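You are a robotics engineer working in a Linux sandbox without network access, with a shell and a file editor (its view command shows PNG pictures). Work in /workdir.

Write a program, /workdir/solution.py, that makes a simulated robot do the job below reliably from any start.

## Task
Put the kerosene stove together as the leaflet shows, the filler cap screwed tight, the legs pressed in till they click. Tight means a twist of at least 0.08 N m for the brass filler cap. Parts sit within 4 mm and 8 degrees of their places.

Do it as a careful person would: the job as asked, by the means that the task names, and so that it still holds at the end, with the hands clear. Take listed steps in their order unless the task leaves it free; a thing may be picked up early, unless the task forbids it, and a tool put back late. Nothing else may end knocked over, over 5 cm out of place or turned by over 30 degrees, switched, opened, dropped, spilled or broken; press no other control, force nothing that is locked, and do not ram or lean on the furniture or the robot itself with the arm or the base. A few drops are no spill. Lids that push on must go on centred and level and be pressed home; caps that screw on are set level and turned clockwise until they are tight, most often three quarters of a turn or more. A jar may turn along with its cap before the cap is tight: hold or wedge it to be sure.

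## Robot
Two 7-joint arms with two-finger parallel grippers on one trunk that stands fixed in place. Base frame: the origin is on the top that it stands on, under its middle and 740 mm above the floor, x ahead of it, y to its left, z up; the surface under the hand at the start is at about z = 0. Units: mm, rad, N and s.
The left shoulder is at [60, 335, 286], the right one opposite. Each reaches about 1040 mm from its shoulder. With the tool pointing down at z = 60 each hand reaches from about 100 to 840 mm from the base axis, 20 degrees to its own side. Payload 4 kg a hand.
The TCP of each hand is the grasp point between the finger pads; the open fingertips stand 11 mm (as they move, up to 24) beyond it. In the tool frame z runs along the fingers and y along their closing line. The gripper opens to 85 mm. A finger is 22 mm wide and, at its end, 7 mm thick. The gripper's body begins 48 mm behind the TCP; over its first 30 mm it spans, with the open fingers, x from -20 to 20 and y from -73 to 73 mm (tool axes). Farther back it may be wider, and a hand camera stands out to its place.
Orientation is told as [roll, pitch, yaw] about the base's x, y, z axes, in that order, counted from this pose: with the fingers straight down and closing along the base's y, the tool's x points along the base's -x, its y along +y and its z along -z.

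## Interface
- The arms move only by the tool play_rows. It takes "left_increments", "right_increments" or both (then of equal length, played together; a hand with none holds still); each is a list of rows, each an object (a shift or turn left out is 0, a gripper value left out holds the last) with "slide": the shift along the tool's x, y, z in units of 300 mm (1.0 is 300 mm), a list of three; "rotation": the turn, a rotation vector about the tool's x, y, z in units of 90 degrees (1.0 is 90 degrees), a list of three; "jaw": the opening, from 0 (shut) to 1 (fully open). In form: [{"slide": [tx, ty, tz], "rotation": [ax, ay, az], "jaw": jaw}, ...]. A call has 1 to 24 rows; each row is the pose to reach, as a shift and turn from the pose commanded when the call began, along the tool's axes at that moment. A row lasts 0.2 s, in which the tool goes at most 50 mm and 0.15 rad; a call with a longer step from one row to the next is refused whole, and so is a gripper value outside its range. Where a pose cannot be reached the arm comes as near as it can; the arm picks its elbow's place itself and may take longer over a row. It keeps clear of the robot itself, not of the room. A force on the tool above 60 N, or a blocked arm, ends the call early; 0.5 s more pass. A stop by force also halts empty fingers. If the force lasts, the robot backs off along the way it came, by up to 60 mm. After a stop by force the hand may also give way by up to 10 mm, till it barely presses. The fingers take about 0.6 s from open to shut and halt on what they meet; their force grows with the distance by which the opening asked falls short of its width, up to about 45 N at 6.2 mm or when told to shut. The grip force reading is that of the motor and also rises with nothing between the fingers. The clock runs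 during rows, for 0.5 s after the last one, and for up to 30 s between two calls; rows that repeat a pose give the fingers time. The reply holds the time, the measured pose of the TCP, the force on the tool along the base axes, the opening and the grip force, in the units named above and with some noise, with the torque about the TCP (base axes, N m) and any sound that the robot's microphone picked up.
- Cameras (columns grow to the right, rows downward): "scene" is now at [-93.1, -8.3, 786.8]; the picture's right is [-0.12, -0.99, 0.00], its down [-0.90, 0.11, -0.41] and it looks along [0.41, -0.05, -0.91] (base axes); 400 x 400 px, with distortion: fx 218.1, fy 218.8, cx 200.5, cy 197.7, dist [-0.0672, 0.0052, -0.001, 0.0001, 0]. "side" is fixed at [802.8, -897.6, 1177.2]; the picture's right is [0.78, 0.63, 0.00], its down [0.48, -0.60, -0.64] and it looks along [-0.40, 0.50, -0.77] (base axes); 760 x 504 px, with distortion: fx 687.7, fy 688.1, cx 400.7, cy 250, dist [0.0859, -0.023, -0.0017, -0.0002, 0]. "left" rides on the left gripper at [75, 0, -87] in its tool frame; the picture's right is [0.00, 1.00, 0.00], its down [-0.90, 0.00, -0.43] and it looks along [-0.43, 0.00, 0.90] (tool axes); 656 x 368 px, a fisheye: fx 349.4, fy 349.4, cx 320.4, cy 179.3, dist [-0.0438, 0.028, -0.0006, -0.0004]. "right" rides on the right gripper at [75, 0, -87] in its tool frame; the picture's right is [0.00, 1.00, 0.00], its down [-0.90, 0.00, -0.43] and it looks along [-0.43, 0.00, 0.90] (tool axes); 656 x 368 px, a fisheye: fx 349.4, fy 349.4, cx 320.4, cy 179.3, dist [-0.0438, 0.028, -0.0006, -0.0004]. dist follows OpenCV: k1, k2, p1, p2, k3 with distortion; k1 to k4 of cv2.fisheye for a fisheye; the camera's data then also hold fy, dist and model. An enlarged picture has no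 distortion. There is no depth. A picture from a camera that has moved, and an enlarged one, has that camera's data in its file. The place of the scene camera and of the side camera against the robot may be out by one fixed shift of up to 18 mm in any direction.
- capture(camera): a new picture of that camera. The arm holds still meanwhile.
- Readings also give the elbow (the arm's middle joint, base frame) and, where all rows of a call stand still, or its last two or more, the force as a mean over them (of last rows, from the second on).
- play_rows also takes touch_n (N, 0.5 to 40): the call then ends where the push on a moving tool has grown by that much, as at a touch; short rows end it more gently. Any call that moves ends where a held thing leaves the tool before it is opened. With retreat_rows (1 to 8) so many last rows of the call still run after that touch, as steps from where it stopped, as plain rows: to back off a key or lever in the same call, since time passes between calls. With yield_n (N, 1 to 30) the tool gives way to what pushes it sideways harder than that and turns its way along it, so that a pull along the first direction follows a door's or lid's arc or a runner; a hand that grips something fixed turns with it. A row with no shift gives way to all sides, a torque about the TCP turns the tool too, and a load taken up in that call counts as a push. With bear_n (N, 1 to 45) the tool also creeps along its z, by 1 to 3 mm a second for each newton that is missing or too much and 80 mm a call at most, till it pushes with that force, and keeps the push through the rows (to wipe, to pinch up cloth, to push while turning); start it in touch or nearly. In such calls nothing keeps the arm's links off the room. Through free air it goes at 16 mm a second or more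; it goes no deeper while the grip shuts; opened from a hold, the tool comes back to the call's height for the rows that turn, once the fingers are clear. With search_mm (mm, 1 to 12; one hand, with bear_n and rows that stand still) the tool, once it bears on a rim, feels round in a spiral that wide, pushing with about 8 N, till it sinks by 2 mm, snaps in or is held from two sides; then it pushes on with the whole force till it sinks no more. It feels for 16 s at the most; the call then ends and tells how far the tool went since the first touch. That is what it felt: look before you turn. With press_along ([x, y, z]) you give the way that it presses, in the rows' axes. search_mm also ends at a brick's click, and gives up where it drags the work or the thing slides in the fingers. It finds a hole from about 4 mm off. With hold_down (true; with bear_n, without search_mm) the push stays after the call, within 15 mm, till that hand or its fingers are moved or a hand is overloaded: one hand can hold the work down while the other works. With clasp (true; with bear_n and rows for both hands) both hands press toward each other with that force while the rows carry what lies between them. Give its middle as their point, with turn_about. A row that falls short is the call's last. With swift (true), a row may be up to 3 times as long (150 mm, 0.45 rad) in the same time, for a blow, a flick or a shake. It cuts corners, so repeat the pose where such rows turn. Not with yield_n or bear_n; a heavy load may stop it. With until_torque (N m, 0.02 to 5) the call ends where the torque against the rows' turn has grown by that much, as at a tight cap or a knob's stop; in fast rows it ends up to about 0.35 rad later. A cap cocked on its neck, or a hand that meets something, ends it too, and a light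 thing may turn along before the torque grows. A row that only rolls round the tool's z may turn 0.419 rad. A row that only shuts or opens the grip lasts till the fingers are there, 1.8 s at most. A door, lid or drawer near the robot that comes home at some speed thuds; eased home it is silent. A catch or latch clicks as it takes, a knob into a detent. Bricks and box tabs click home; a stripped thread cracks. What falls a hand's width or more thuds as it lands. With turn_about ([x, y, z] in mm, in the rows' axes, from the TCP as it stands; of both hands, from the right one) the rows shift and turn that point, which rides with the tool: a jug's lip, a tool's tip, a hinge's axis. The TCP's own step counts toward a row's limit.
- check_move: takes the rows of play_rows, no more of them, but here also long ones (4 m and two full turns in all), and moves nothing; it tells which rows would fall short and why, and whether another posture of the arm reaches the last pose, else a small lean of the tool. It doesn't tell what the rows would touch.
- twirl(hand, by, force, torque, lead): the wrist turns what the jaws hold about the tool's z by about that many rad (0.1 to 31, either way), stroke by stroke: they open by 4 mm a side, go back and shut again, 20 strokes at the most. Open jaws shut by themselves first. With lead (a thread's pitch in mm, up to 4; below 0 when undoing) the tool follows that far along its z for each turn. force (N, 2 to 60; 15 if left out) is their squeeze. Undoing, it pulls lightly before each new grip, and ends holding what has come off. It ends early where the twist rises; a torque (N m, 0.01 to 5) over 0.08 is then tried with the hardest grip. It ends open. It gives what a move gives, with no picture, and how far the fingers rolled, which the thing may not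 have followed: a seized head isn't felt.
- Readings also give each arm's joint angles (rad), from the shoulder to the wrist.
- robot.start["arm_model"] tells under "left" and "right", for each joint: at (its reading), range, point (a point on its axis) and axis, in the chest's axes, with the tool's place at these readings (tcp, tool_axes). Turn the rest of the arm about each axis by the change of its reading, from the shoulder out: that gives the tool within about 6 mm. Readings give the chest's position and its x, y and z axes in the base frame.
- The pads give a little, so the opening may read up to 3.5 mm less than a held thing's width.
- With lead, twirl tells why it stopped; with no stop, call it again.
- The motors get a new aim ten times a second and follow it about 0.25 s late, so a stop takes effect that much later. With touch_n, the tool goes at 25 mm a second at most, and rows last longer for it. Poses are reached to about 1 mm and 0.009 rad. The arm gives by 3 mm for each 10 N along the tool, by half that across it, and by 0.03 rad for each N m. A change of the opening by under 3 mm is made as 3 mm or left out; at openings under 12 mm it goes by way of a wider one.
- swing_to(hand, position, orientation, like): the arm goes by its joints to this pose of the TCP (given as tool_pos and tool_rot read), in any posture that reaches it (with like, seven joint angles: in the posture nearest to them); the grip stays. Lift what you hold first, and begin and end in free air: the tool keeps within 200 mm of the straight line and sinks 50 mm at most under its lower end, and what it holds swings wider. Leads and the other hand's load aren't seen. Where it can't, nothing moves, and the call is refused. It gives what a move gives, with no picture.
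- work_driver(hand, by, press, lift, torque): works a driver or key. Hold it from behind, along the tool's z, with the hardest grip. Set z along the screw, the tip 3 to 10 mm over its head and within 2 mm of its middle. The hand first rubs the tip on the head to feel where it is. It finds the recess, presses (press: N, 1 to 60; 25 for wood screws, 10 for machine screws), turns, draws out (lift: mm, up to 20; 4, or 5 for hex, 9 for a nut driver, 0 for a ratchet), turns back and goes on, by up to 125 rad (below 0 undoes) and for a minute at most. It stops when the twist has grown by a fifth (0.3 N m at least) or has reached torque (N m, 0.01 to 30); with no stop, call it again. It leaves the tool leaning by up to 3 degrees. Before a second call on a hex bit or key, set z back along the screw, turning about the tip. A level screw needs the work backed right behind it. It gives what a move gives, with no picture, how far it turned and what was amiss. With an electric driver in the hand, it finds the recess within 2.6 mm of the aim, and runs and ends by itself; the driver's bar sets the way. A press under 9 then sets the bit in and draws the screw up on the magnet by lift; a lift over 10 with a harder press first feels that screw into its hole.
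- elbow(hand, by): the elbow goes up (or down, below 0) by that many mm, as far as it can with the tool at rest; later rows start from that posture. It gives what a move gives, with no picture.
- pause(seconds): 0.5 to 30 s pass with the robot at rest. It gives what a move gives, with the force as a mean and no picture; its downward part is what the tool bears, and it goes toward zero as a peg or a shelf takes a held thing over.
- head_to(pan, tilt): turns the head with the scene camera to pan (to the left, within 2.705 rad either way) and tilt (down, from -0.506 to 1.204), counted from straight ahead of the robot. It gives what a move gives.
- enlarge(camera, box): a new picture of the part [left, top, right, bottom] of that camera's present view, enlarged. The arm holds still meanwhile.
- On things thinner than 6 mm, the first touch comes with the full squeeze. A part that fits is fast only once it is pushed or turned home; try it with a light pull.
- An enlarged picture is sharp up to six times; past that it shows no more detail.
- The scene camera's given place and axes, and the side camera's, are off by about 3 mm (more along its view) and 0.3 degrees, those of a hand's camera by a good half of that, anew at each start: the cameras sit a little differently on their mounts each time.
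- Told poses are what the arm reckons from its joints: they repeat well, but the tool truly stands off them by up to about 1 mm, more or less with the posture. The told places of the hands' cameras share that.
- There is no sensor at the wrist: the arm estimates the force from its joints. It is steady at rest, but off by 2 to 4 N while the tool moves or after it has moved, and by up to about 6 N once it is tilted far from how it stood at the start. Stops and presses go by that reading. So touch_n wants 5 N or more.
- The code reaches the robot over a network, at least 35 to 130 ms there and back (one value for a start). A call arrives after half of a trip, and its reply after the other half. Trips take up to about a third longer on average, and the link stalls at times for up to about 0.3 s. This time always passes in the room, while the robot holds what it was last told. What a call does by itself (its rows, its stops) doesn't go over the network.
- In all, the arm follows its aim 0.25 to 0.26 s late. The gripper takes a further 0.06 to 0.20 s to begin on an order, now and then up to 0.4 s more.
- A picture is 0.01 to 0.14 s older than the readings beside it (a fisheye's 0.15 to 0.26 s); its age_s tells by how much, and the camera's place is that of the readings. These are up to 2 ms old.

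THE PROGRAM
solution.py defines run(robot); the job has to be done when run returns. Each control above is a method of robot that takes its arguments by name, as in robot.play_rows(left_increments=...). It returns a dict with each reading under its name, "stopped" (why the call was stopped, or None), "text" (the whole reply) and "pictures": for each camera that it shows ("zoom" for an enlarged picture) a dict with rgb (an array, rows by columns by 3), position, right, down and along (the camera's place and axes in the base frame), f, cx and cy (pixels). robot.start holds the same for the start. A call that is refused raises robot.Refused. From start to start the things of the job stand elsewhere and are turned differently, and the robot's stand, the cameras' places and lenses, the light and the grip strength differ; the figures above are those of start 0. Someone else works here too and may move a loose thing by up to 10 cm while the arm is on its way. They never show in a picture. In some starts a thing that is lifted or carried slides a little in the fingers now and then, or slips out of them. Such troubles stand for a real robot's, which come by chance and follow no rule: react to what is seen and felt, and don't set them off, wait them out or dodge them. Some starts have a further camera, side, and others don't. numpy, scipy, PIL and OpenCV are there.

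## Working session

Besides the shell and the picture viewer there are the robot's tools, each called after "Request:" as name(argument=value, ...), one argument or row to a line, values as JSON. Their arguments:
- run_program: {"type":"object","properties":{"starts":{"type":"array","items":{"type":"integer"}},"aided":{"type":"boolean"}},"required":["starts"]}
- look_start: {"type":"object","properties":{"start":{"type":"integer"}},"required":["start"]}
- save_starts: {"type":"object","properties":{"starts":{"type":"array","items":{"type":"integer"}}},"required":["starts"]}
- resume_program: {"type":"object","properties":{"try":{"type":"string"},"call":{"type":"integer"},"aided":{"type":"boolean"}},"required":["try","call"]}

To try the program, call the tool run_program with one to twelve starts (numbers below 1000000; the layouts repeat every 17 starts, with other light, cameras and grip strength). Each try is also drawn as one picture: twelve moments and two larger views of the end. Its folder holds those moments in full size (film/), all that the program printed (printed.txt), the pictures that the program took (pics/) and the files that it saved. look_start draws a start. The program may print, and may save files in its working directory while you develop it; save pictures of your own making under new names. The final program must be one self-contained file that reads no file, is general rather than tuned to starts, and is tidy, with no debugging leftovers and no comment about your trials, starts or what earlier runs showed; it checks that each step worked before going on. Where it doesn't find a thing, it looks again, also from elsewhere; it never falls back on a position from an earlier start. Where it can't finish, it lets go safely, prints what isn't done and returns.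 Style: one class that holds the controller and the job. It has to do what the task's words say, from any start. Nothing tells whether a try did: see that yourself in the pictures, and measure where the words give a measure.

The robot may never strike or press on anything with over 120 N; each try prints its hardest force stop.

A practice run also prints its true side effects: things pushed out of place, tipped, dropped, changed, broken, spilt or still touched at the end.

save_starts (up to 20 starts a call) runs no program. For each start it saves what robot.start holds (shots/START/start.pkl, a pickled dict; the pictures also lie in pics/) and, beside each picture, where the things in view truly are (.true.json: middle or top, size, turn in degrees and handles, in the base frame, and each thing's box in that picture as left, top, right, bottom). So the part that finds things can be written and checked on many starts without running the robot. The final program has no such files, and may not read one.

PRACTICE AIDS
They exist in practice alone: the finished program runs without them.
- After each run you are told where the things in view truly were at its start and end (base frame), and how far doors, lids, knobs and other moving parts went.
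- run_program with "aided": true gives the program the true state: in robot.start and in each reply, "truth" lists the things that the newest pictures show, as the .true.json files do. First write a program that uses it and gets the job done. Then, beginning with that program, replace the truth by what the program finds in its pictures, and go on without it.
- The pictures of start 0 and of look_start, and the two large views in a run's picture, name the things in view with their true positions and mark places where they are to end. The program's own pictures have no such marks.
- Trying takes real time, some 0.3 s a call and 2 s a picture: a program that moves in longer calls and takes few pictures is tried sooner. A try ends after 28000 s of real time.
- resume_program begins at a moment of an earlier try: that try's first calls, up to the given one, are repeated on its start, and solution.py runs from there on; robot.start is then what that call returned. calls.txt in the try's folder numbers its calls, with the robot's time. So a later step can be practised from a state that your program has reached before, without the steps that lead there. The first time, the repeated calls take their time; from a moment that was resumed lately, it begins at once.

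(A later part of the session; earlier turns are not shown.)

```bash
cd /workdir/dev; cat src/a_geometry.py src/d_grips.py
```

```text
"""Put the kerosene stove together as its leaflet shows.

The parts are found by fitting models of their shapes to the pictures of the hand cameras.
Grasps and paths are planned against the same models.  Units are mm, rad and N.
"""
from functools import lru_cache
from itertools import islice
from types import SimpleNamespace as Record

import cv2
import numpy as np
from scipy.ndimage import map_coordinates, uniform_filter
from scipy.spatial import cKDTree
from scipy.spatial.transform import Rotation

X, Y, Z = np.eye(3)
DOWN = np.diag([-1.0, 1.0, -1.0])
HANDS = ("left", "right")
OTHER = dict(zip(HANDS, HANDS[::-1]))
DEG = np.pi / 180
SURE = 0.2  # the merit from which a thing counts as found
FINEST = 0.22  # mm to a pixel; the models are no truer than that


# ---------------------------------------------------------------- poses

def turn(axis, angle):
    """The rotation about an axis by an angle, or one for each of many angles."""
    angle = np.asarray(angle, float)
    matrices = Rotation.from_rotvec(angle.reshape(-1, 1) * axis).as_matrix()
    return matrices.reshape(angle.shape + (3, 3))


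def frame(position=(0, 0, 0), rotation=np.eye(3)):
    """A pose as a 4 x 4 matrix, or a stack of them."""
    position, rotation = np.asarray(position, float), np.asarray(rotation, float)
    pose = np.zeros(np.broadcast_shapes(position.shape[:-1], rotation.shape[:-2]) + (4, 4))
    pose[..., :3, :3], pose[..., :3, 3], pose[..., 3, 3] = rotation, position, 1
    return pose


def inverse(pose):
    return np.linalg.inv(pose)


def carried(pose, points):
    """Points of a pose's frame, told in the frame around it."""
    points = np.asarray(points, float)
    if points.ndim == 1:
        return pose[..., :3, :3] @ points + pose[..., :3, 3]
    return points @ np.swapaxes(pose[..., :3, :3], -1, -2) + pose[..., None, :3, 3]


def shifted(pose, shift):
    return frame(shift) @ pose


def twisted(pose, twist, pivot):
    """A pose shifted by twist[:3] and turned about the pivot by the vector twist[3:]."""
    rotation = Rotation.from_rotvec(twist[..., 3:]).as_matrix()
    return frame(pivot + twist[..., :3] - rotation @ pivot, rotation) @ pose


def angle_between(a, b):
    return np.arccos(np.clip(np.dot(a, b) / np.linalg.norm(a) / np.linalg.norm(b), -1, 1))


def unit(vector):
    return vector / np.linalg.norm(vector)


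def polar(radius, angle, z=0.0):
    return np.array([radius * np.cos(angle), radius * np.sin(angle), z])


# ---------------------------------------------------------------- shapes

def solid(polygon, half=None, at=(0, 0, 0), yaw=0.0, cut=False, sharp=True):
    """A polygon in (x, z), turned about z or, with half, drawn out that far each way along y.

    A cut is taken out of the solids before it.  Only sharp solids have edges worth fitting.
    """
    polygon = np.array(polygon, float)
    outlines = [polygon] if half else [polygon, polygon * (-1, 1)]
    low, high = np.vstack(outlines).min(0), np.vstack(outlines).max(0)
    cell = max(0.2, (high - low).max() / 400)
    origin = low - 12
    columns, rows = np.ceil((high + 12 - origin) / cell).astype(int)
    mask = np.zeros((rows, columns), np.uint8)
    for outline in outlines:
        cv2.fillPoly(mask, [np.round((outline - origin) / cell * 16).astype(np.int32)], 1, shift=4)
    field = cell * (cv2.distanceTransform(1 - mask, cv2.DIST_L2, 5)
                    - np.maximum(cv2.distanceTransform(mask, cv2.DIST_L2, 5) - 1, 0))
    depth = half or high[0]
    pose = frame(at, turn(Z, yaw))
    corners = [(x, y, z) for x in (low[0], high[0]) for y in (-depth, depth) for z in (low[1], high[1])]
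    return Record(polygon=polygon, half=half, pose=pose, back=inverse(pose), cut=cut, sharp=sharp,
                  field=field, origin=origin, cell=cell, corners=carried(pose, corners))


def box(x, y, z, **more):
    return solid([(x[0], z[0]), (x[1], z[0]), (x[1], z[1]), (x[0], z[1])], half=y, **more)


def tube(inner, outer, bottom, top, **more):
    return solid([(inner, bottom), (outer, bottom), (outer, top), (inner, top)], **more)


def solid_distance(part, points):
    x, y, z = np.moveaxis(carried(part.back, points), -1, 0)
    u = ((x if part.half else np.hypot(x, y)) - part.origin[0]) / part.cell
    v = (z - part.origin[1]) / part.cell
    column = np.clip(u + 0.5, 0, part.field.shape[1] - 1).astype(int)
    row = np.clip(v + 0.5, 0, part.field.shape[0] - 1).astype(int)
    beyond = np.maximum(np.hypot(u - column, v - row) - 1, 0) * part.cell
    flat = part.field[row, column] + beyond
    if not part.half:
        return flat
    side = np.abs(y) - part.half
    return np.where((flat > 0) & (side > 0), np.hypot(flat, side), np.maximum(flat, side))


def distance(model, points):
    """How far points of a model's frame lie outside it; below zero inside."""
    result = np.full(len(points), np.inf)
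    for part in model.solids:
        found = solid_distance(part, points)
        result = np.maximum(result, -found) if part.cut else np.minimum(result, found)
    return result


def skin(model, spacing):
    """For each solid of a model, points about that far apart on its surface."""
    patches = []
    for part in model.solids:
        if part.cut:
            continue
        lines = []
        for a, b in zip(part.polygon, np.roll(part.polygon, -1, 0)):
            for x, z in np.linspace(a, b, int(np.linalg.norm(b - a) / spacing) + 1, endpoint=False):
                if part.half:
                    across = np.linspace(-part.half, part.half, int(2 * part.half / spacing) + 2)
                    line = [(x, y, z) for y in across]
                else:
                    around = np.linspace(0, 2 * np.pi, int(2 * np.pi * x / spacing) + 4, endpoint=False)
                    line = [polar(x, angle, z) for angle in around]
                lines += line
        patches.append(carried(part.pose, lines))
    return patches


def shape(solids, colours=(), fold=0):
    """A model made of solids.  fold tells how often it repeats in a turn about z; 0 is round."""
    corners = np.vstack([part.corners for part in solids if not part.cut])
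    low, high = corners.min(0), corners.max(0)
    model = Record(solids=solids, colours=colours, fold=fold, low=low, high=high,
                   centre=(low + high) / 2, size=(high - low).max(), radius=np.linalg.norm(high - low) / 2)
    model.patches = skin(model, max(4.0, model.size / 20))
    model.skin = np.vstack(model.patches)
    if colours:
        rim = 4 + model.size / 20
        points = np.random.default_rng(0).uniform(low - 2 * rim, high + 2 * rim, (20000, 3))
        away = distance(model, points)
        model.core = points[away < 0][:60]
        model.halo = points[(away > rim) & (away < 2 * rim) & (points[:, 2] > 0)][:60]
    return model


def joined(members, colours=(), fold=1):
    """One model for several, each given with its pose."""
    solids = [Record(**{**vars(part), "pose": pose @ part.pose, "back": inverse(pose @ part.pose),
                        "corners": carried(pose, part.corners)})
              for model, pose in members for part in model.solids]
    return shape(solids, colours, fold)


def resting(model, rotation):
    """The pose of a model that is turned so and set on the table."""
    return frame(-Z * (model.skin @ rotation.T)[:, 2].min(), rotation)


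def spins(model):
    """The turns about its z that leave a model as it is."""
    return frame(rotation=turn(Z, np.linspace(0, 2 * np.pi, model.fold or 24, endpoint=False)))


def sole(model):
    """Points on the underside of a model."""
    points = model.skin[model.skin[:, 2] < 1.6]
    return points[::len(points) // 40 + 1]


def outline(model, eye, spacing):
    """Points on the edges and contours of a model as seen from the eye, and their directions."""
    points, directions = [], []
    for part in model.solids:
        if not part.sharp:
            continue
        lines, arcs = [], []
        ex, ey, ez = carried(part.back, eye)
        for (x0, z0), (x1, z1) in zip(part.polygon, np.roll(part.polygon, -1, 0)):
            if part.half:
                h = part.half
                lines += [((x0, -h, z0), (x0, h, z0)), ((x0, h, z0), (x1, h, z1)), ((x0, -h, z0), (x1, -h, z1))]
                continue
            if x0 > 0:
                count = int(np.clip(2 * np.pi * x0 / spacing, 16, 72))
                angle = np.linspace(0, 2 * np.pi, count, endpoint=False)
                c, s = np.cos(angle), np.sin(angle)
                arcs.append((np.stack([x0 * c, x0 * s, z0 + 0 * c], 1), np.stack([-s, c, 0 * c], 1)))
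            if abs(z1 - z0) > 3 and x0 > 0:
                cosine = (x0 + (x1 - x0) * (ez - z0) / (z1 - z0)) / (np.hypot(ex, ey) + 1e-6)
                for sign in (1, -1) if abs(cosine) < 1 else ():
                    angle = np.arctan2(ey, ex) + sign * np.arccos(cosine)
                    lines.append((polar(x0, angle, z0), polar(x1, angle, z1)))
        for a, b in np.array(lines).reshape(-1, 2, 3):
            length = np.linalg.norm(b - a)
            count = int(min(length / spacing + 0.5, 40))
            along = (np.arange(count)[:, None] + 1) / (count + 1)
            arcs.append((a + along * (b - a), np.tile((b - a) / length, (count, 1))))
        points += [carried(part.pose, p) for p, _ in arcs]
        directions += [d @ part.pose[:3, :3].T for _, d in arcs]
    return np.vstack(points), np.vstack(directions)


def hidden(points, eye, things):
    """Which points one of the things hides from the eye."""
    result = np.zeros(len(points), bool)
    for thing in things:
        model, back = thing.model, inverse(thing.pose)
        start = carried(back, points)
        ray = carried(back, eye) - start
        length = np.linalg.norm(ray, axis=1)
        ray = ray / length[:, None] + 1e-9
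        bounds = np.stack([(model.low - start) / ray, (model.high - start) / ray])
        gone, end = np.maximum(bounds.min(0).max(1), 0.5), np.minimum(bounds.max(0).min(1), length - 25)
        active = np.flatnonzero((gone < end) & ~result)
        while len(active):
            away = distance(model, start[active] + gone[active, None] * ray[active])
            result[active[away < -0.35]] = True
            gone[active] += np.maximum(0.8 * away, 1.0)
            active = active[(away >= -0.35) & (gone[active] < end[active])]
    return result


def box_distance(model, points):
    """A quick lower bound of how far points of a model's frame lie outside it."""
    x, y, z = (np.abs(points - model.centre) - (model.high - model.centre)).T
    return np.maximum(np.maximum(x, y), z)


def gaps(points, things, reach):
    """For each point, the distance to the table or the nearest thing, counted up to reach."""
    result = np.minimum(points[:, 2], reach)
    for thing in things:
        local = carried(inverse(thing.pose), points)
        near = box_distance(thing.model, local) < result
        result[near] = np.minimum(result[near], distance(thing.model, local[near]))
    return result


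def gap(points, things, radius=0.0, reach=60.0):
    """The least distance from balls at the points to the things, counted up to reach."""
    radius = np.broadcast_to(radius, points.shape[:-1]).ravel()
    points, least = points.reshape(-1, 3), reach
    low, high = points.min(0) - radius.max(), points.max(0) + radius.max()
    for thing in things:
        centre = middle(thing)
        if np.linalg.norm(centre - np.clip(centre, low, high)) < thing.model.radius + max(least, 0):
            local = carried(inverse(thing.pose), points)
            near = box_distance(thing.model, local) - radius < least
            if near.any():
                least = min(least, (distance(thing.model, local[near]) - radius[near]).min())
    return least


# ---------------------------------------------------------------- the stove and the robot

WICK_SEATS = [polar(34, (30 + 60 * k) * DEG, 50) for k in range(6)]
LEG_SEATS = [polar(75, 120 * k * DEG, 52) for k in range(3)]
NECK = polar(86, np.pi, 62)
TRAY_FLOOR = 79.0
POCKETS = [frame(polar(70.7, (60 + 120 * k) * DEG, 6), turn(Z, (60 + 120 * k) * DEG)) for k in range(3)]

# The wicks and the legs come standing in the holes of wooden blocks.
HOLES = {"wick": [(x, y, 4) for x in (-40, 0, 40) for y in (-20, 20)], "leg": [(x, 0, 6) for x in (-45, 0, 45)]}

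MODELS = {
    "tank": shape(
        [solid([(0, 0), (105, 0), (105, 46), (101, 50), (0, 50)], sharp=False),
         solid([(0, 75), (53, 75), (53, 87), (47.8, 87), (47.8, 79), (20.2, 79), (20.2, 84), (18, 87), (0, 87)]),
         solid([(0, 50), (9, 50), (9, 60.8), (8, 62), (6.2, 62), (0, 62)], at=NECK * (1, 1, 0))]
        + [tube(4.3, 6.5, 50, 89, at=seat * (1, 1, 0)) for seat in WICK_SEATS]
        + [tube(4.3, 9, 50, 64, at=seat * (1, 1, 0)) for seat in LEG_SEATS],
        ("green", "pale", "dark"), fold=1),
    "leaflet": shape([solid([(-97, 0), (97, 0), (55, 262)], half=210)], ("pale",), fold=1),
    "ring": shape(
        [solid([(52, 0), (92, 0), (92, 14), (89, 14), (89, 6), (52, 6)])]
        + [box((-14.7, 14.7), 8, (0, 9), at=p[:3, 3], yaw=np.arctan2(p[1, 3], p[0, 3])) for p in POCKETS]
        + [box((-11.85, 11.85), 5.15, (0, 9), at=p[:3, 3], yaw=np.arctan2(p[1, 3], p[0, 3]), cut=True) for p in POCKETS]
        + [tube(0, 4.85, 0, 6, at=seat * (1, 1, 0), cut=True) for seat in LEG_SEATS],
        ("green", "pale"), fold=3),
    "wick block": shape(
        [box((-57, 57), 37, (0, 28))] + [tube(0, 4.3, 0, 24, at=hole, cut=True) for hole in HOLES["wick"]], ("yellow",), fold=2),
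    "leg block": shape(
        [box((-62, 62), 17, (0, 17.5))] + [tube(0, 4.3, 0, 11.5, at=hole, cut=True) for hole in HOLES["leg"]], ("yellow",), fold=2),
    "wide tube": shape([tube(42.8, 47, 0, 88)], ("steel",)),
    "narrow tube": shape([tube(21, 24, 0, 80)], ("steel",)),
    "spreader": shape(
        [solid([(0, 0), (19, 0), (20.3, 1.5), (20.3, 7), (25, 7), (25, 10), (8, 10), (8, 23.3), (6.5, 25), (0, 25)])],
        ("yellow",)),
    "cap": shape([solid([(0, 12), (9.35, 12), (9.35, 0), (13.25, 0), (13.25, 18), (0, 18)])], ("yellow",)),
    "rest": shape(
        [solid([(-9.8, 0), (9.8, 0), (11, 1.2), (11, 26.4), (7.4, 30), (-11, 30), (-32, 30), (-32, 25.2),
                (-11, 16.4), (-11, 1.2)], half=4.45)], ("dark",), fold=1),
    "leg": shape(
        [solid([(0, 0), (2.8, 0), (3.8, 1.5), (3.8, 12), (9, 12), (9, 19.7), (6.5, 19.7), (6.5, 124), (3.8, 124),
                (3.8, 131), (2, 136), (0, 136)])], ("dark",)),
    "wick": shape([solid([(0, 0), (3, 0), (3.9, 1.5), (3.9, 56), (3, 58), (0, 58)])], ("cream",)),
}

REVERSIBLE = ("wick", "narrow tube", "wide tube")
MISTAKABLE = {"dark": ("narrow tube", "wide tube"), "cream": ("leaflet", "wick block", "leg block"),
              "yellow": ("wick block", "leg block")}

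# The tilts about y, in degrees, at which a part can come to rest on the table, the handiest first.
TILTS = {"cap": (0, 90, 180), "wick": (90,), "leg": (91.3,), "narrow tube": (0, 90), "wide tube": (0, 90),
         "spreader": (0, 139, 180), "ring": (0,), "rest": (0, -48.8, 90, 180)}
STANCES = {kind: [resting(MODELS[kind], turn(Y, tilt * DEG)) for tilt in tilts] for kind, tilts in TILTS.items()}
STANCES["rest"][3:3] = [resting(MODELS["rest"], turn(X, side * DEG)) for side in (90, -90)]
STANDING_UP = [kind for kind, tilts in TILTS.items() if tilts[0] == 0]

# The leaflet's steps: the part, what takes it, its place there, and how deep it goes in.
STEPS = ([("cap", "tank", frame(NECK - 6 * Z), 6)]
         + [("wick", "tank", frame(seat), 39) for seat in WICK_SEATS]
         + [("narrow tube", "tank", frame(TRAY_FLOOR * Z), 8), ("spreader", "narrow tube", frame(73 * Z), 7),
            ("wide tube", "tank", frame(TRAY_FLOOR * Z), 8)]
         + [("leg", "tank", frame(seat), 12) for seat in LEG_SEATS]
         + [("ring", "leg", frame(176 * Z), 12)]
         + [("rest", "ring", pocket, 9) for pocket in POCKETS])

MAST = Record(kind="mast", pose=frame(), model=shape(
    [tube(0, 52, 0, 85), box((-115, 75), 30, (85, 125)),
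     solid([(-22, 105), (22, 105), (-128, 800), (-172, 800)], half=22)]))

LINKS = [shape([tube(0, radius, -30, length + 40)])
         for radius, length in ((50, 286), (54, 421), (50, 314), (45, 150))]


def new_thing(kind, pose=np.eye(4), block=None):
    """A thing on the table.  It is fitted once it is on the stove, and strayed if it lies on or against others."""
    return Record(kind=kind, model=MODELS[kind], pose=pose, origin=pose, block=block, fitted=kind == "tank",
                  strayed=False, missed_at=pose[:3, 3], doubts=0, relaid=0)


def middle(thing):
    return carried(thing.pose, thing.model.centre)


def surface(thing):
    return carried(thing.pose, thing.model.skin)


def crown(thing):
    """The point just over a thing's middle."""
    return np.append(middle(thing)[:2], surface(thing)[:, 2].max() + 3)


def group(members):
    """One thing that stands for several which keep their places against the first."""
    first = members[0]
    places = [inverse(first.pose) @ member.pose for member in members]
    colours = tuple({colour for member in members for colour in member.model.colours})
    model = joined([(m.model, place) for m, place in zip(members, places)], colours) if members[1:] else first.model
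    return Record(kind=first.kind, model=model, pose=first.pose, members=members, places=places,
                  stances=[np.eye(4)], tried=[])


def stand(kind):
    """A block with all its pins."""
    block = new_thing(kind + " block")
    return group([block] + [new_thing(kind, frame(hole), block) for hole in HOLES[kind]])


def upended(thing):
    """The pose of a thing with its ends swapped."""
    return thing.pose @ frame(2 * thing.model.centre, turn(X, np.pi))


def is_at(thing, seat, slack=3.0):
    """Whether a thing is within so many mm, and twice as many degrees, of a seat."""
    miss = middle(thing) - carried(seat, thing.model.centre)
    askew = angle_between(thing.pose[:3, 2], seat[:3, 2])
    if thing.model.fold:
        askew = Rotation.from_matrix((inverse(seat @ spins(thing.model)) @ thing.pose)[:, :3, :3]).magnitude().min()
    return max(np.linalg.norm(miss[:2]), abs(miss[2]), askew / DEG / 2) < slack


def finger_reach(opening):
    """How far the fingertips stand beyond the TCP at an opening."""
    return np.sqrt(57.0 ** 2 - ((opening - 11) / 2) ** 2) - 32.2


@lru_cache
def hand_model(opening):
    """The gripper with its camera, in the tool frame."""
    tip, inner = finger_reach(opening), opening / 2
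    solids = [box((-42, 42), 21, (-100, -48), yaw=np.pi / 2), tube(0, 39, -200, -100),
              box((-56, -31), 18, (-120, -82)), box((37, 100), 15, (-125, -80)), box((30, 81), 46, (-168, -135))]
    for yaw in (np.pi / 2, -np.pi / 2):
        link = [(inner, tip - 38), (inner + 15, tip - 38), (inner + 32, tip - 46),
                (68 + inner / 7, tip - 95), (38, -100), (inner / 3 + 5, -60)]
        solids += [box((inner, inner + 7), 11, (tip - 38, tip), yaw=yaw),
                   box((inner + 7, inner + 14), 8, (tip - 38, tip - 7), yaw=yaw),
                   solid(link, half=17, yaw=yaw)]
    model = shape(solids)
    fingers = np.vstack(skin(model, 3.0))
    model.skin = np.vstack([fingers[fingers[:, 2] > tip - 40], model.skin[model.skin[:, 2] <= tip - 40]])
    return model


# ---------------------------------------------------------------- grips

LEANS = (0, 15, 30, 45, 60, 70, 80, 90)
BEYOND = (105, 120, 135, 150, 165, 180)


def both_ways(leans):
    return sorted({side * lean * DEG for lean in leans for side in (1, -1)})


def pinch(at, width, spare, yaw=0.0, leans=LEANS, past=7.0, rise=5.0, cost=0.0):
    """Grips on a point of a part that is so wide there, with the fingertips reaching past it.

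    spare is by how much the fingers open beyond that width to come and go.  As they lean,
    their hold rises along the part.
    """
    return [Record(tool=tool_pose(np.array(at) + rise * abs(np.sin(lean)) * Z, yaw, lean)
                   @ frame((0, 0, past - finger_reach(width))), width=width, spare=spare, cost=cost)
            for lean in both_ways(leans)]


def nip(at, width, spare, bite, yaw=0.0, leans=(70, 80, 90), cost=1.0):
    """Grips on a slim part that lies on its side: a corner of the fingers reaches bite past its axis."""
    grips = []
    for lean in both_ways(leans):
        sine, cosine = abs(np.sin(lean)), np.cos(lean) + 1e-9
        corner = (bite * np.sign(lean), 0, (min(bite * sine / cosine, 22 * sine) - bite * cosine / sine) / 2)
        tool = tool_pose(at + turn(Z, yaw) @ corner, yaw, lean) @ frame((11 * np.sign(lean), 0, -finger_reach(width)))
        grips.append(Record(tool=tool, width=width, spare=spare, cost=cost + 2 * cosine))
    return grips


def endwise(length, bite, yaw=0.0):
    """Grips on the two ends of a part that lies on its side, with the fingertips reaching bite past its axis."""
    tips = frame((0, 0, bite - finger_reach(length)))
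    return [Record(tool=frame(length / 2 * Z, turn(Z, yaw) @ turn(X, side * DEG)) @ tips, width=length, spare=10, cost=4.0)
            for side in (90, -90)]


GRIPS = {
    "cap": pinch((0, 0, 12), 26.8, 12) + pinch((0, 0, 7), 26.8, 12, leans=(45, 90) + BEYOND, past=3, rise=0, cost=1),
    "wick": (pinch((0, 0, 50), 7.8, 9) + nip((0, 0, 52), 7.8, 9, 2.9) + nip((0, 0, 29), 7.8, 9, 2.9)
             + pinch((0, 0, 29), 7.8, 9, leans=LEANS[4:], past=5, rise=0, cost=1) + endwise(58, 2.9)),
    "narrow tube": pinch((0, 0, 62), 48.2, 14) + pinch((0, 22.3, 75), 6, 9, leans=LEANS[:3], cost=3),
    "spreader": pinch((0, 0, 18), 16, 12) + pinch((0, 0, 10), 50, 12, leans=LEANS + BEYOND, rise=0, cost=2),
    "wide tube": [grip for side in (1, -1) for grip in pinch((0, 44.3 * side, 84.5), 5.5, 8, leans=LEANS[:2])
                  + pinch((0, 43.3 * side, 80), 7.5, 12, leans=LEANS[2:5], rise=0, cost=1)],
    "leg": (pinch((0, 0, 91), 13, 9) + [grip for z in (105, 75, 45) for grip in nip((0, 0, z), 13, 9, 5.8, leans=LEANS[3:])]
            + nip((0, 0, 16), 18, 9, 8, leans=LEANS[6:], cost=3)),
    "ring": [grip for angle in np.array([0, 30, 60, 90]) * DEG for side in (-90, 90)
             for grip in pinch(polar(71.4, angle, 8.2), 41.2, 12, angle + side * DEG, LEANS[:4])],
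    "rest": [grip for yaw in (0, np.pi) for grip in pinch((-3, 0, 20), 8.9, 10, yaw)
             + pinch((0, 0, 14), 8.9, 10, yaw, LEANS[3:] + BEYOND, past=2, rise=0, cost=2)
             + nip((-10.5, 0, 26.5), 43, 10, 3.5, yaw + np.pi / 2, LEANS[3:], cost=2)
             + nip((-10.5, 0, 26.5), 43, 10, 9, yaw + np.pi / 2, LEANS[2:], cost=2) + endwise(30, 2.9, yaw)],
}
for slim_grip in GRIPS["wick"] + GRIPS["leg"]:  # the camera cannot tell how far a part has slid that it sees end on
    slim_grip.cost += 8 * (angle_between(slim_grip.tool[:3, :3] @ (75, 0, -97), Z) < 15 * DEG)
TURNING_GRIP = pinch((0, 0, 13), 26.8, 10, leans=(0,))[0]
PRESSING_GRIP = pinch((0, 0, 134.5), 7.6, 12, leans=(0,))[0]
TAPPING_GRIP = pinch((0, 0, 139), 7.6, 12, leans=(0,))[0]


def purchase(points, width):
    """How far inside their rims both pads bear, right opposite each other, on points told in the tool frame."""
    x, y, z = points.T
    inset = np.minimum(11 - np.abs(x), finger_reach(width) - z)
    near = (inset > -3) & (np.abs(y) < width / 2 + 6)
    if not near.any() or np.abs(np.abs([y[near].min(), y[near].max()]) - width / 2).max() > 1:
        return 0.0
    one, other = near & (y < y[near].min() + 0.15), near & (y > y[near].max() - 0.15)
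    apart = cKDTree(points[other][:, ::2]).query(points[one][:, ::2])[0]
    return inset[one][apart < 3].max(initial=0.0)


def makeshift_grips(part, others):
    """Grips for a part that lies awkwardly: the usual ones, slid and swung till the fingers are free of the others."""
    random, points, found = np.random.default_rng(0), np.vstack(skin(part.model, max(1, part.model.size / 100))), []
    usual = [(grip, tool) for grip in GRIPS[part.kind] for tool in spins(part.model) @ grip.tool
             if (part.pose @ tool)[2, 2] < -0.5]
    for number in random.integers(len(usual), size=4000) if usual else ():
        grip, tool = usual[number]
        twist = random.uniform((-12, 0, -7, 0, -0.4, 0), (12, 0, 2, 0, 0.4, 0))
        tool = tool @ twisted(np.eye(4), twist, finger_reach(grip.width) * Z)
        firm = purchase(carried(inverse(tool), points), grip.width)
        if firm > 2:
            fingers = np.vstack([hand_model(round(grip.width + spare)).skin for spare in (0, 7)])
            free = gaps(carried(part.pose @ tool, fingers[fingers[:, 2] > -5]), others, 2.5).min()
            if free > 1:
                found.append(Record(tool=tool, width=grip.width, spare=7, cost=6.5 - free - min(firm, 4)))
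    return sorted(found, key=lambda grip: grip.cost)[:20]
```

```bash
cd /workdir/dev; cat src/f_parts.py | head -330
```

```text
    # ------------------------------------------------------------ choosing a grip

    def hold(self, hand, part, poses, grip, near, costs=0.0, taking=False):
        """The handiest way to hold a part by a grip at one of the poses, in reach and touching nothing."""
        shut = hand_model(round(grip.width)).skin
        costs = np.repeat(np.broadcast_to(costs, len(poses)), len(spins(part.model)))
        poses = (np.array(poses)[:, None] @ spins(part.model)).reshape(-1, 4, 4)
        tools = poses @ grip.tool
        tilts = np.arccos(np.clip(-tools[:, 2, 2], -1, 1))
        level = np.minimum(carried(poses, part.model.skin)[..., 2].min(1), 0)
        fair = (tilts < 95 * DEG) & (np.abs(tools[:, 2, 1]) < 0.75) & ((shut @ tools[:, 2, :3].T).min(0) + tools[:, 2, 3] > level + 0.3)
        costs, choices, best = costs + 4 * tilts + 4 * np.abs(tools[:, 2, 1]), [], None
        for number in [k for k in np.argsort(costs) if fair[k]][:48]:
            joints, cost = self.posture(hand, tools[number], near)
            if joints is not None:
                choices.append(Record(cost=cost + costs[number], tool=tools[number], pose=poses[number], joints=joints))
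        for choice in sorted(choices, key=lambda choice: choice.cost):
            if best and best.cost <= choice.cost:
                break
            if self.vet(hand, part, grip, choice, taking) and (not best or choice.cost < best.cost) \
                    and self.can_get(hand, near, shifted(choice.tool, (110 if taking else 70) * choice.way)):
                best = choice
        return best

    def vet(self, hand, part, grip, hold, taking):
        """Whether the hand can get to a hold and away.  Notes the ways in and out, and adds to its cost."""
        others, tool, itself = self.standing(part), hold.tool, Record(model=part.model, pose=hold.pose)
        fingers = carried(tool, hand_model(round(grip.width + grip.spare)).skin)
        balls, radii = arm_balls(forward(self.arms[hand], hold.joints)[0])
        pillar = self.pillars[OTHER[hand]]
        from_robot = min(gap(fingers, [MAST, self.pillars[hand][0]], reach=35), gap(fingers + [[0 * Z], [150 * Z]], pillar, 3.0),
                         gap(balls[:, 6:], [MAST, *pillar], radii[6:] + 6))
        if from_robot < 12 or gap(balls[:, 6:], others, radii[6:]) < 11 \
                or gap(carried(tool, hand_model(round(grip.width)).skin), others, reach=1) < 0.3:
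            return False
        hold.cost += (35 - from_robot) / 10 + self.dislike(hand, tool)

        def room_along(way):
            if self.posture(hand, shifted(tool, 110 * way), hold.joints)[0] is None:
                return 0.0
            swept = fingers + np.array([0, 12, 30, 60])[:, None, None] * way
            return min(gap(swept, others, reach=12), 4 * gap(swept, [itself], reach=3) + 1)

        back, up = -tool[:3, 2], unit(Z - tool[:3, 1] * tool[2, 1]) if taking else Z
        free = above = room_along(up)
        hold.way, hold.lift = up, Z
        if taking and back @ up < 0.99:
            behind = room_along(back)
            if behind > min(above, 3):
                hold.way, free = back, behind
            if part.strayed and (above < 1 or gap(surface(part) + 20 * Z, others) < -2):
                hold.lift, above = back, behind
                hold.cost += 3 * (gap(surface(part) + 20 * back, others) < -2)
        foot = carried(hold.pose, sole(part.model)) + 12 * Z
        hold.cost += (12 - free) / 4 + 4 * hidden(foot, self.eye(hand, tool)[:3, 3], others).mean()
        return min(free, above) > 1

    def plan(self, part, grips, targets, costs):
        """The hand, the grip and the holds with which to take a part and to put it at one of the targets."""
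        poses = [part.pose]
        if part.kind in REVERSIBLE and part.pose[2, 2] < 0.7:
            poses.append(upended(part))

        def least(grip, ends, more=0.0):
            tools = np.array(ends)[:, None] @ spins(part.model) @ grip.tool
            return (4 * np.arccos(np.clip(-tools[..., 2, 2], -1, 1)).min(1) + more).min()

        best, enough = None, np.inf
        for bound, _, grip in sorted((grip.cost + least(grip, poses) + least(grip, targets, costs), number, grip)
                                     for number, grip in enumerate(grips)):
            if bound > enough:
                break
            for hand in HANDS:
                take = self.hold(hand, part, poses, grip, self.joints(hand), taking=True)
                put = take and self.hold(hand, part, targets, grip, take.joints, costs)
                if put and (not best or grip.cost + take.cost + put.cost < best.cost):
                    best = Record(cost=grip.cost + take.cost + put.cost, hand=hand, grip=grip, take=take, put=put)
                    enough = min(enough, bound + 4.5, best.cost - 1)
        return best

    def free_spots(self, part):
        """A few clear places on the table, near a part, at which both hands are at ease."""
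        spots = grid(self.table, 25)
        obstacles = [MAST, *self.standing(part), *(pillar[0] for pillar in self.pillars.values())]
        taken = np.vstack([surface(thing)[::4, :2] for thing in obstacles])
        room = np.minimum(cKDTree(taken).query(spots[:, :2])[0], -outside(self.table, spots) - 50) - part.model.size / 2
        stretch = sum(np.abs(np.linalg.norm((spots - arm.points[1])[:, :2], axis=1) - 430) for arm in self.arms.values())
        away = np.linalg.norm((spots - middle(part))[:, :2], axis=1)
        merit = 4 * np.minimum(room, 75) - 0.3 * stretch - 0.2 * np.abs(away - 120) - np.maximum(250 - spots[:, 0], 0)
        for _ in range(4):
            spot = spots[merit.argmax()]
            merit[np.linalg.norm(spots - spot, axis=1) < 110] = -np.inf
            yield spot

    def lays(self, part):
        """For each of a few clear places, the poses in which a part can rest there, and a cost for those not upright."""
        stances = [frame(rotation=turn(Z, yaw)) @ shifted(stance, -carried(stance, part.model.centre) * (1, 1, 0))
                   for stance in STANCES[part.kind]
                   for yaw in np.arange(0, 360, 45 if part.model.fold or abs(stance[2, 2]) < 0.99 else 360) * DEG]
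        for spot in self.free_spots(part):
            yield shifted(np.array(stances), spot), 8.0 * np.arccos([stance[2, 2] for stance in stances])

    def plan_aside(self, part, grips):
        """A plan for laying a part down at a clear place."""
        return next(filter(None, (self.plan(part, grips, *lay) for lay in self.lays(part))), None)

    def plan_fitting(self, part, step, seat):
        """A plan for putting a part into a seat or, if that is deep, far enough for it to drop home."""
        targets = [seat, shifted(seat, (step.depth - 14) * Z)] if step.depth > 30 else [seat]
        return self.plan(part, GRIPS[part.kind], targets, 6.0 * np.arange(len(targets)))

    def is_handy(self, part):
        """Whether a part can be taken from above by one of its usual grips."""
        return any(self.hold(hand, part, [part.pose], grip, self.joints(hand), taking=True)
                   for grip in GRIPS[part.kind] if grip.cost == 0 and grip.tool[2, 2] < -0.85 for hand in HANDS)

    def hemmed_in(self, step, seat):
        """The loose parts that would no longer be handy once a step is done."""
        near = [part for part in self.things if part.kind in STANDING_UP and part.kind != step.kind and not part.fitted
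                and part.relaid < 2 and np.linalg.norm((middle(part) - seat[:3, 3])[:2]) < 280]
        self.things.append(new_thing(step.kind, seat))
        near = [part for part in near if not self.is_handy(part)]
        self.things.pop()
        return [part for part in near if self.is_handy(part)]

    def choose(self, step, seat):
        """The part to move next for a step, a plan for it, and whether that only lays it down handier.

        So are laid down parts that the step would hem in, and those that cannot go straight to
        their seat, or only awkwardly: with the hand nearly level, or a pot rest held lengthwise.
        """
        for part in self.hemmed_in(step, seat):
            if plan := self.plan_aside(part, GRIPS[part.kind]):
                return part, plan, True
        loose = sorted((thing for thing in self.of_kind(step.kind) if not thing.fitted),
                       key=lambda part: np.linalg.norm(middle(part) - seat[:3, 3]))
        for parts in ([part for part in loose if part.strayed], [part for part in loose if not part.strayed]):
            fallbacks = []
            for part in parts:
                if plan := self.plan_fitting(part, step, seat):
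                    awkward = plan.put.tool[2, 2] > -0.64 or (part.kind == "rest" and plan.grip.width > 10)
                    if not awkward or part.relaid > 1 or part.kind not in STANDING_UP:
                        return part, plan, False
                    fallbacks.append((part, plan, False))
            for part in parts:
                if part.relaid < 3 and (plan := self.plan_aside(part, GRIPS[part.kind])):
                    return part, plan, True
            if fallbacks:
                return fallbacks[0]
            for part in parts:
                if part.relaid < 3 and (plan := self.plan_aside(part, makeshift_grips(part, self.standing(part)))):
                    return part, plan, True
        return self.doubt(min(loose, key=lambda part: part.doubts), "cannot be reached")

    # ------------------------------------------------------------ taking and putting

    def sight(self, hand, thing, shift, earlier=()):
        """Look at a thing that stands within so many mm of where it is known, and note its place."""
        views = [*earlier, self.view(hand, self.around(thing, shift + 4))]
        seen = Record(model=thing.model, pose=thing.pose)
        freedom = np.vstack([on_table(thing, shift, shift * DEG), freedom_of([(1.2 if earlier else 0.3) * Z])])
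        fit(views, seen, self.standing(thing), freedom)
        if refine(views[-1:], Record(**vars(seen)), self.standing(thing), freedom) < 0.3:
            self.doubt(thing)
        thing.pose = seen.pose
        return views

    def straddle(self, hand, part, grip, way=Z):
        """Bring the open fingers round a part, coming against a way."""
        tips = carried(part.pose @ grip.tool, (0, 0, finger_reach(grip.width)))
        clear = min(((surface(part) - tips) @ way).max(), 45) + 8
        self.set_jaw(hand, grip.width + grip.spare)
        self.travel(hand, shifted(part.pose @ grip.tool, way * min(clear + max(62, 115 - crown(part)[2]), 110)))
        self.way_out[hand] = way
        views = self.sight(hand, part, 10)
        self.reach(hand, shifted(part.pose @ grip.tool, way * clear), 1.5)
        self.sight(hand, part, 2.5, views)
        self.reach(hand, shifted(part.pose @ grip.tool, way * clear), 0.7)
        left = (self.tool(hand) - part.pose @ grip.tool)[:3, 3] @ way
        if self.push(hand, -left * way, 4.0, 9) > 2.5:
            raise RuntimeError(f"the fingers ran into something at the {part.kind}")

    def grasp(self, hand, part, grip):
        self.set_jaw(hand, 0)
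        if abs(self.opening(hand) - grip.width + 0.5) > 3.5:
            raise RuntimeError(f"the fingers did not shut on the {part.kind}")

    def pick(self, hand, part, grip, hold):
        part.pose = hold.pose
        self.straddle(hand, part, grip, hold.way)
        self.grasp(hand, part, grip)
        part.origin, part.grip, part.in_hand = part.pose, grip, inverse(self.tool(hand)) @ part.pose
        part.in_hand[1, 3] = inverse(grip.tool)[1, 3]
        self.held[hand], part.as_taken, width = part, part.in_hand, self.opening(hand)
        if self.push(hand, hold.lift * (80 - 35 * hold.lift[2]), 10.0, 20) > 10 or abs(self.opening(hand) - width) > 3:
            raise RuntimeError(f"the {part.kind} did not come up with the hand")
        self.way_out[hand] = Z

    def ahead(self, hand, tool):
        """The level direction in which a hand's camera looks past the fingers."""
        level = unit(np.cross(tool[:3, 1], Z))
        return level * np.sign(level @ (tool - self.eye(hand, tool))[:3, 3])

    def outlook(self, hand, entry):
        """A pose of the held part near the one at which it enters its seat, from which the seat can be seen."""
        part, choices = self.held[hand], []
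        mouth, tool = carried(entry, sole(part.model)), entry @ inverse(part.in_hand)
        gripper = hand_model(round(self.opening(hand)))
        for aside in (0, 10, 20, 35, -35, -60):
            for height in (15, 25, 40):
                shift = aside * self.ahead(hand, tool) + height * Z
                load = [Record(model=part.model, pose=shifted(entry, shift)), Record(model=gripper, pose=shifted(tool, shift))]
                if aside == 0 or min(gap(surface(thing), self.standing()) for thing in load) > 6:
                    covered = hidden(mouth, self.eye(hand, load[1].pose)[:3, 3], load).mean()
                    choices.append((covered + np.linalg.norm(shift) / 150, len(choices), load[0].pose))
        return min(choices)[2]

    def see_in_hand(self, hand, view):
        """Whether a view shows the held part, which may have slid or swung in the fingers.  If so, its place is noted."""
        part, tool = self.held[hand], self.tool(hand)
        x, y, z = tool[:3, :3].T
        tips, taken = carried(tool, (0, 0, finger_reach(part.grip.width) - 7)), tool @ part.as_taken

        def sight(pose, slide, swing, rock, cost):
            seen = Record(model=part.model, pose=pose, favoured=y @ pose[:3, :3])
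            turns = [np.append(np.cross(axis, middle(seen) - tips), axis) for axis in (swing * y, rock * np.cross(y, Z))]
            support = fit([view], seen, self.standing(), np.vstack([freedom_of([1.4 * x, 1.8 * y, 1.4 * z, slide * Z]), *turns]))
            return Record(pose=seen.pose, merit=support - cost - 0.1 * (gap(surface(seen), self.standing()) < -2))

        sights = [sight(taken, 1.6, 0.015, 0.012, 0.0)]
        if part.in_hand is not part.as_taken:
            sights.append(sight(part.pose, 1.6, 0.015, 0.012, 0.03))
        if all(seen.merit < 0.45 for seen in sights):
            farthest = min(carried(taken, part.model.skin)[:, 2].max() - tips[2] + 7, 45)
            sights += [sight(twisted(shifted(taken, -slid * Z), np.append(0 * y, swung * y), tips),
                             4.5, 0.14, 0.03 + slid / 400, 0.12 + 0.2 * abs(swung))
                       for slid in np.arange(3, farthest + 4, 8) for swung in (0.0, -0.25, 0.25, -0.5, 0.5)]
        best = max(sights, key=lambda seen: seen.merit)
        if best.merit > SURE:
            part.pose, part.in_hand = best.pose, inverse(tool) @ best.pose
        return best.merit > SURE

    def shift_stove(self, view, bases, shift, *others):
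        """Fit some parts of the stove to a view, and note the whole as moved on the table.  Gives their own move."""
        tilts = [0.04 * X, 0.04 * Y] if bases[0].kind == "ring" else []
        for size in (1, 3):
            seen = group(bases)
            freedom = freedom_of([size * shift * X, size * shift * Y, 1.5 * Z], [size * shift * 0.004 * Z, *tilts])
            if fit([view], seen, [*self.standing(*bases), *others], freedom) > 0.3:
                change, pivot = seen.pose @ inverse(bases[0].pose), middle(seen)
                twist = np.append(carried(change, pivot) - pivot, Rotation.from_matrix(change[:3, :3]).as_rotvec())
                for thing in self.stove():
                    thing.pose = twisted(thing.pose, twist * (1, 1, 0, 0, 0, 1), pivot)
                return change
        return self.doubt(bases[0])

    def aim(self, hand, bases, entry):
        """Look at the held part and at the things that take it.  Gives their move since they were last seen."""
        part = self.held[hand]
        mouth = carried(entry, sole(part.model))
        view = self.view(hand, np.vstack([self.around(part, 15), *(mouth + 35 * way for way in (X, -X, Y, -Y))]))
        if not self.see_in_hand(hand, view):
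            raise RuntimeError(f"the {part.kind} does not sit in the hand as it did")
        return self.shift_stove(view, bases, 4, part)

    def hover(self, hand, pose, tolerance=2.0):
        """Move the held part straight to a pose."""
        part = self.held[hand]
        self.reach(hand, pose @ inverse(part.in_hand), tolerance, part.in_hand[:3, 3])

    def as_held(self, hand, targets, costs=0.0):
        """The target, and its turn, at which the held part can best be put as it now sits in the fingers."""
        part = self.held[hand]
        grip = Record(tool=inverse(part.in_hand), width=part.grip.width, spare=part.grip.spare)
        hold = self.hold(hand, part, targets, grip, self.joints(hand), costs)
        if not hold:
            raise RuntimeError(f"the {part.kind} cannot be put there as it is held")
        return hold.pose

    def insert(self, hand, bases, seat, depth):
        """Lower the held part into a seat that it enters so many mm higher.

        After a miss it aims anew, a little farther or nearer, which is what the camera judges worst.
        """
        part, first, place = self.held[hand], min(depth, 8), inverse(self.tank.pose) @ shifted(seat, depth * Z)
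        for farther in (0.0, 0.0, 1.0, -1.0, 0.0, 2.0, -2.0, 3.0, -3.0, 1.5, -1.5):
            entry = self.tank.pose @ place
            self.travel(hand, self.outlook(hand, entry) @ inverse(part.in_hand))
            expected = part.pose
            entry = shifted(self.aim(hand, bases, entry) @ entry, farther * self.ahead(hand, self.tool(hand)))
            if not is_at(part, expected, 4.0):
                place = inverse(self.tank.pose) @ shifted(self.as_held(hand, [shifted(entry, -depth * Z)]), depth * Z)
                continue
            self.hover(hand, shifted(entry, Z * max(8, part.pose[2, 3] - entry[2, 3])))
            self.hover(hand, shifted(entry, 3 * Z), 0.5)
            if self.sink(hand, shifted(entry, -first * Z), (7, 8)) > first / 2 and part.kind != "rest":
                self.feel(hand)
            entered = part.pose[2, 3] < entry[2, 3] - first / 2
            if entered and self.sink(hand, shifted(entry, -depth * Z), (7, 10)) < max(4, depth - 11):
                return
            self.line(hand, shifted(self.tool(hand), Z * max(entry[2, 3] + 16 - part.pose[2, 3], 10)), 10.0)
        part.doubts += 1
        raise RuntimeError(f"the {part.kind} does not go in")

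    def sink(self, hand, pose, touches):
        """Push the held part down to a pose, anew after each light touch.  Gives how many mm are left."""
        part = self.held[hand]
        for touch in touches:
            left = part.pose[2, 3] - pose[2, 3]
            if left > 2:
                self.push(hand, -Z * (left + 1.5), 1.0 if left < 13 else 2.5, touch)
        return part.pose[2, 3] - pose[2, 3]

    def bear(self, hand, force, **options):
        """Press straight down with a force."""
        down = (-Z @ self.tool(hand)[:3, :3]).tolist()
        self.act("play_rows", **{hand + "_increments": [{}] * 10}, bear_n=force, press_along=down, **options)

    def feel(self, hand):
        """Search for the seat with the held part, which bears on its rim."""
        self.bear(hand, 9, search_mm=3.5)
        self.bear(hand, 2)

    def release(self, hand):
        part, self.held[hand] = self.held[hand], None
        self.set_jaw(hand, part.grip.width + part.grip.spare)
        tips = carried(self.tool(hand), (0, 0, finger_reach(part.grip.width)))
        self.line(hand, shifted(self.tool(hand), Z * (crown(part)[2] + 15 - tips[2])), 10.0)
```

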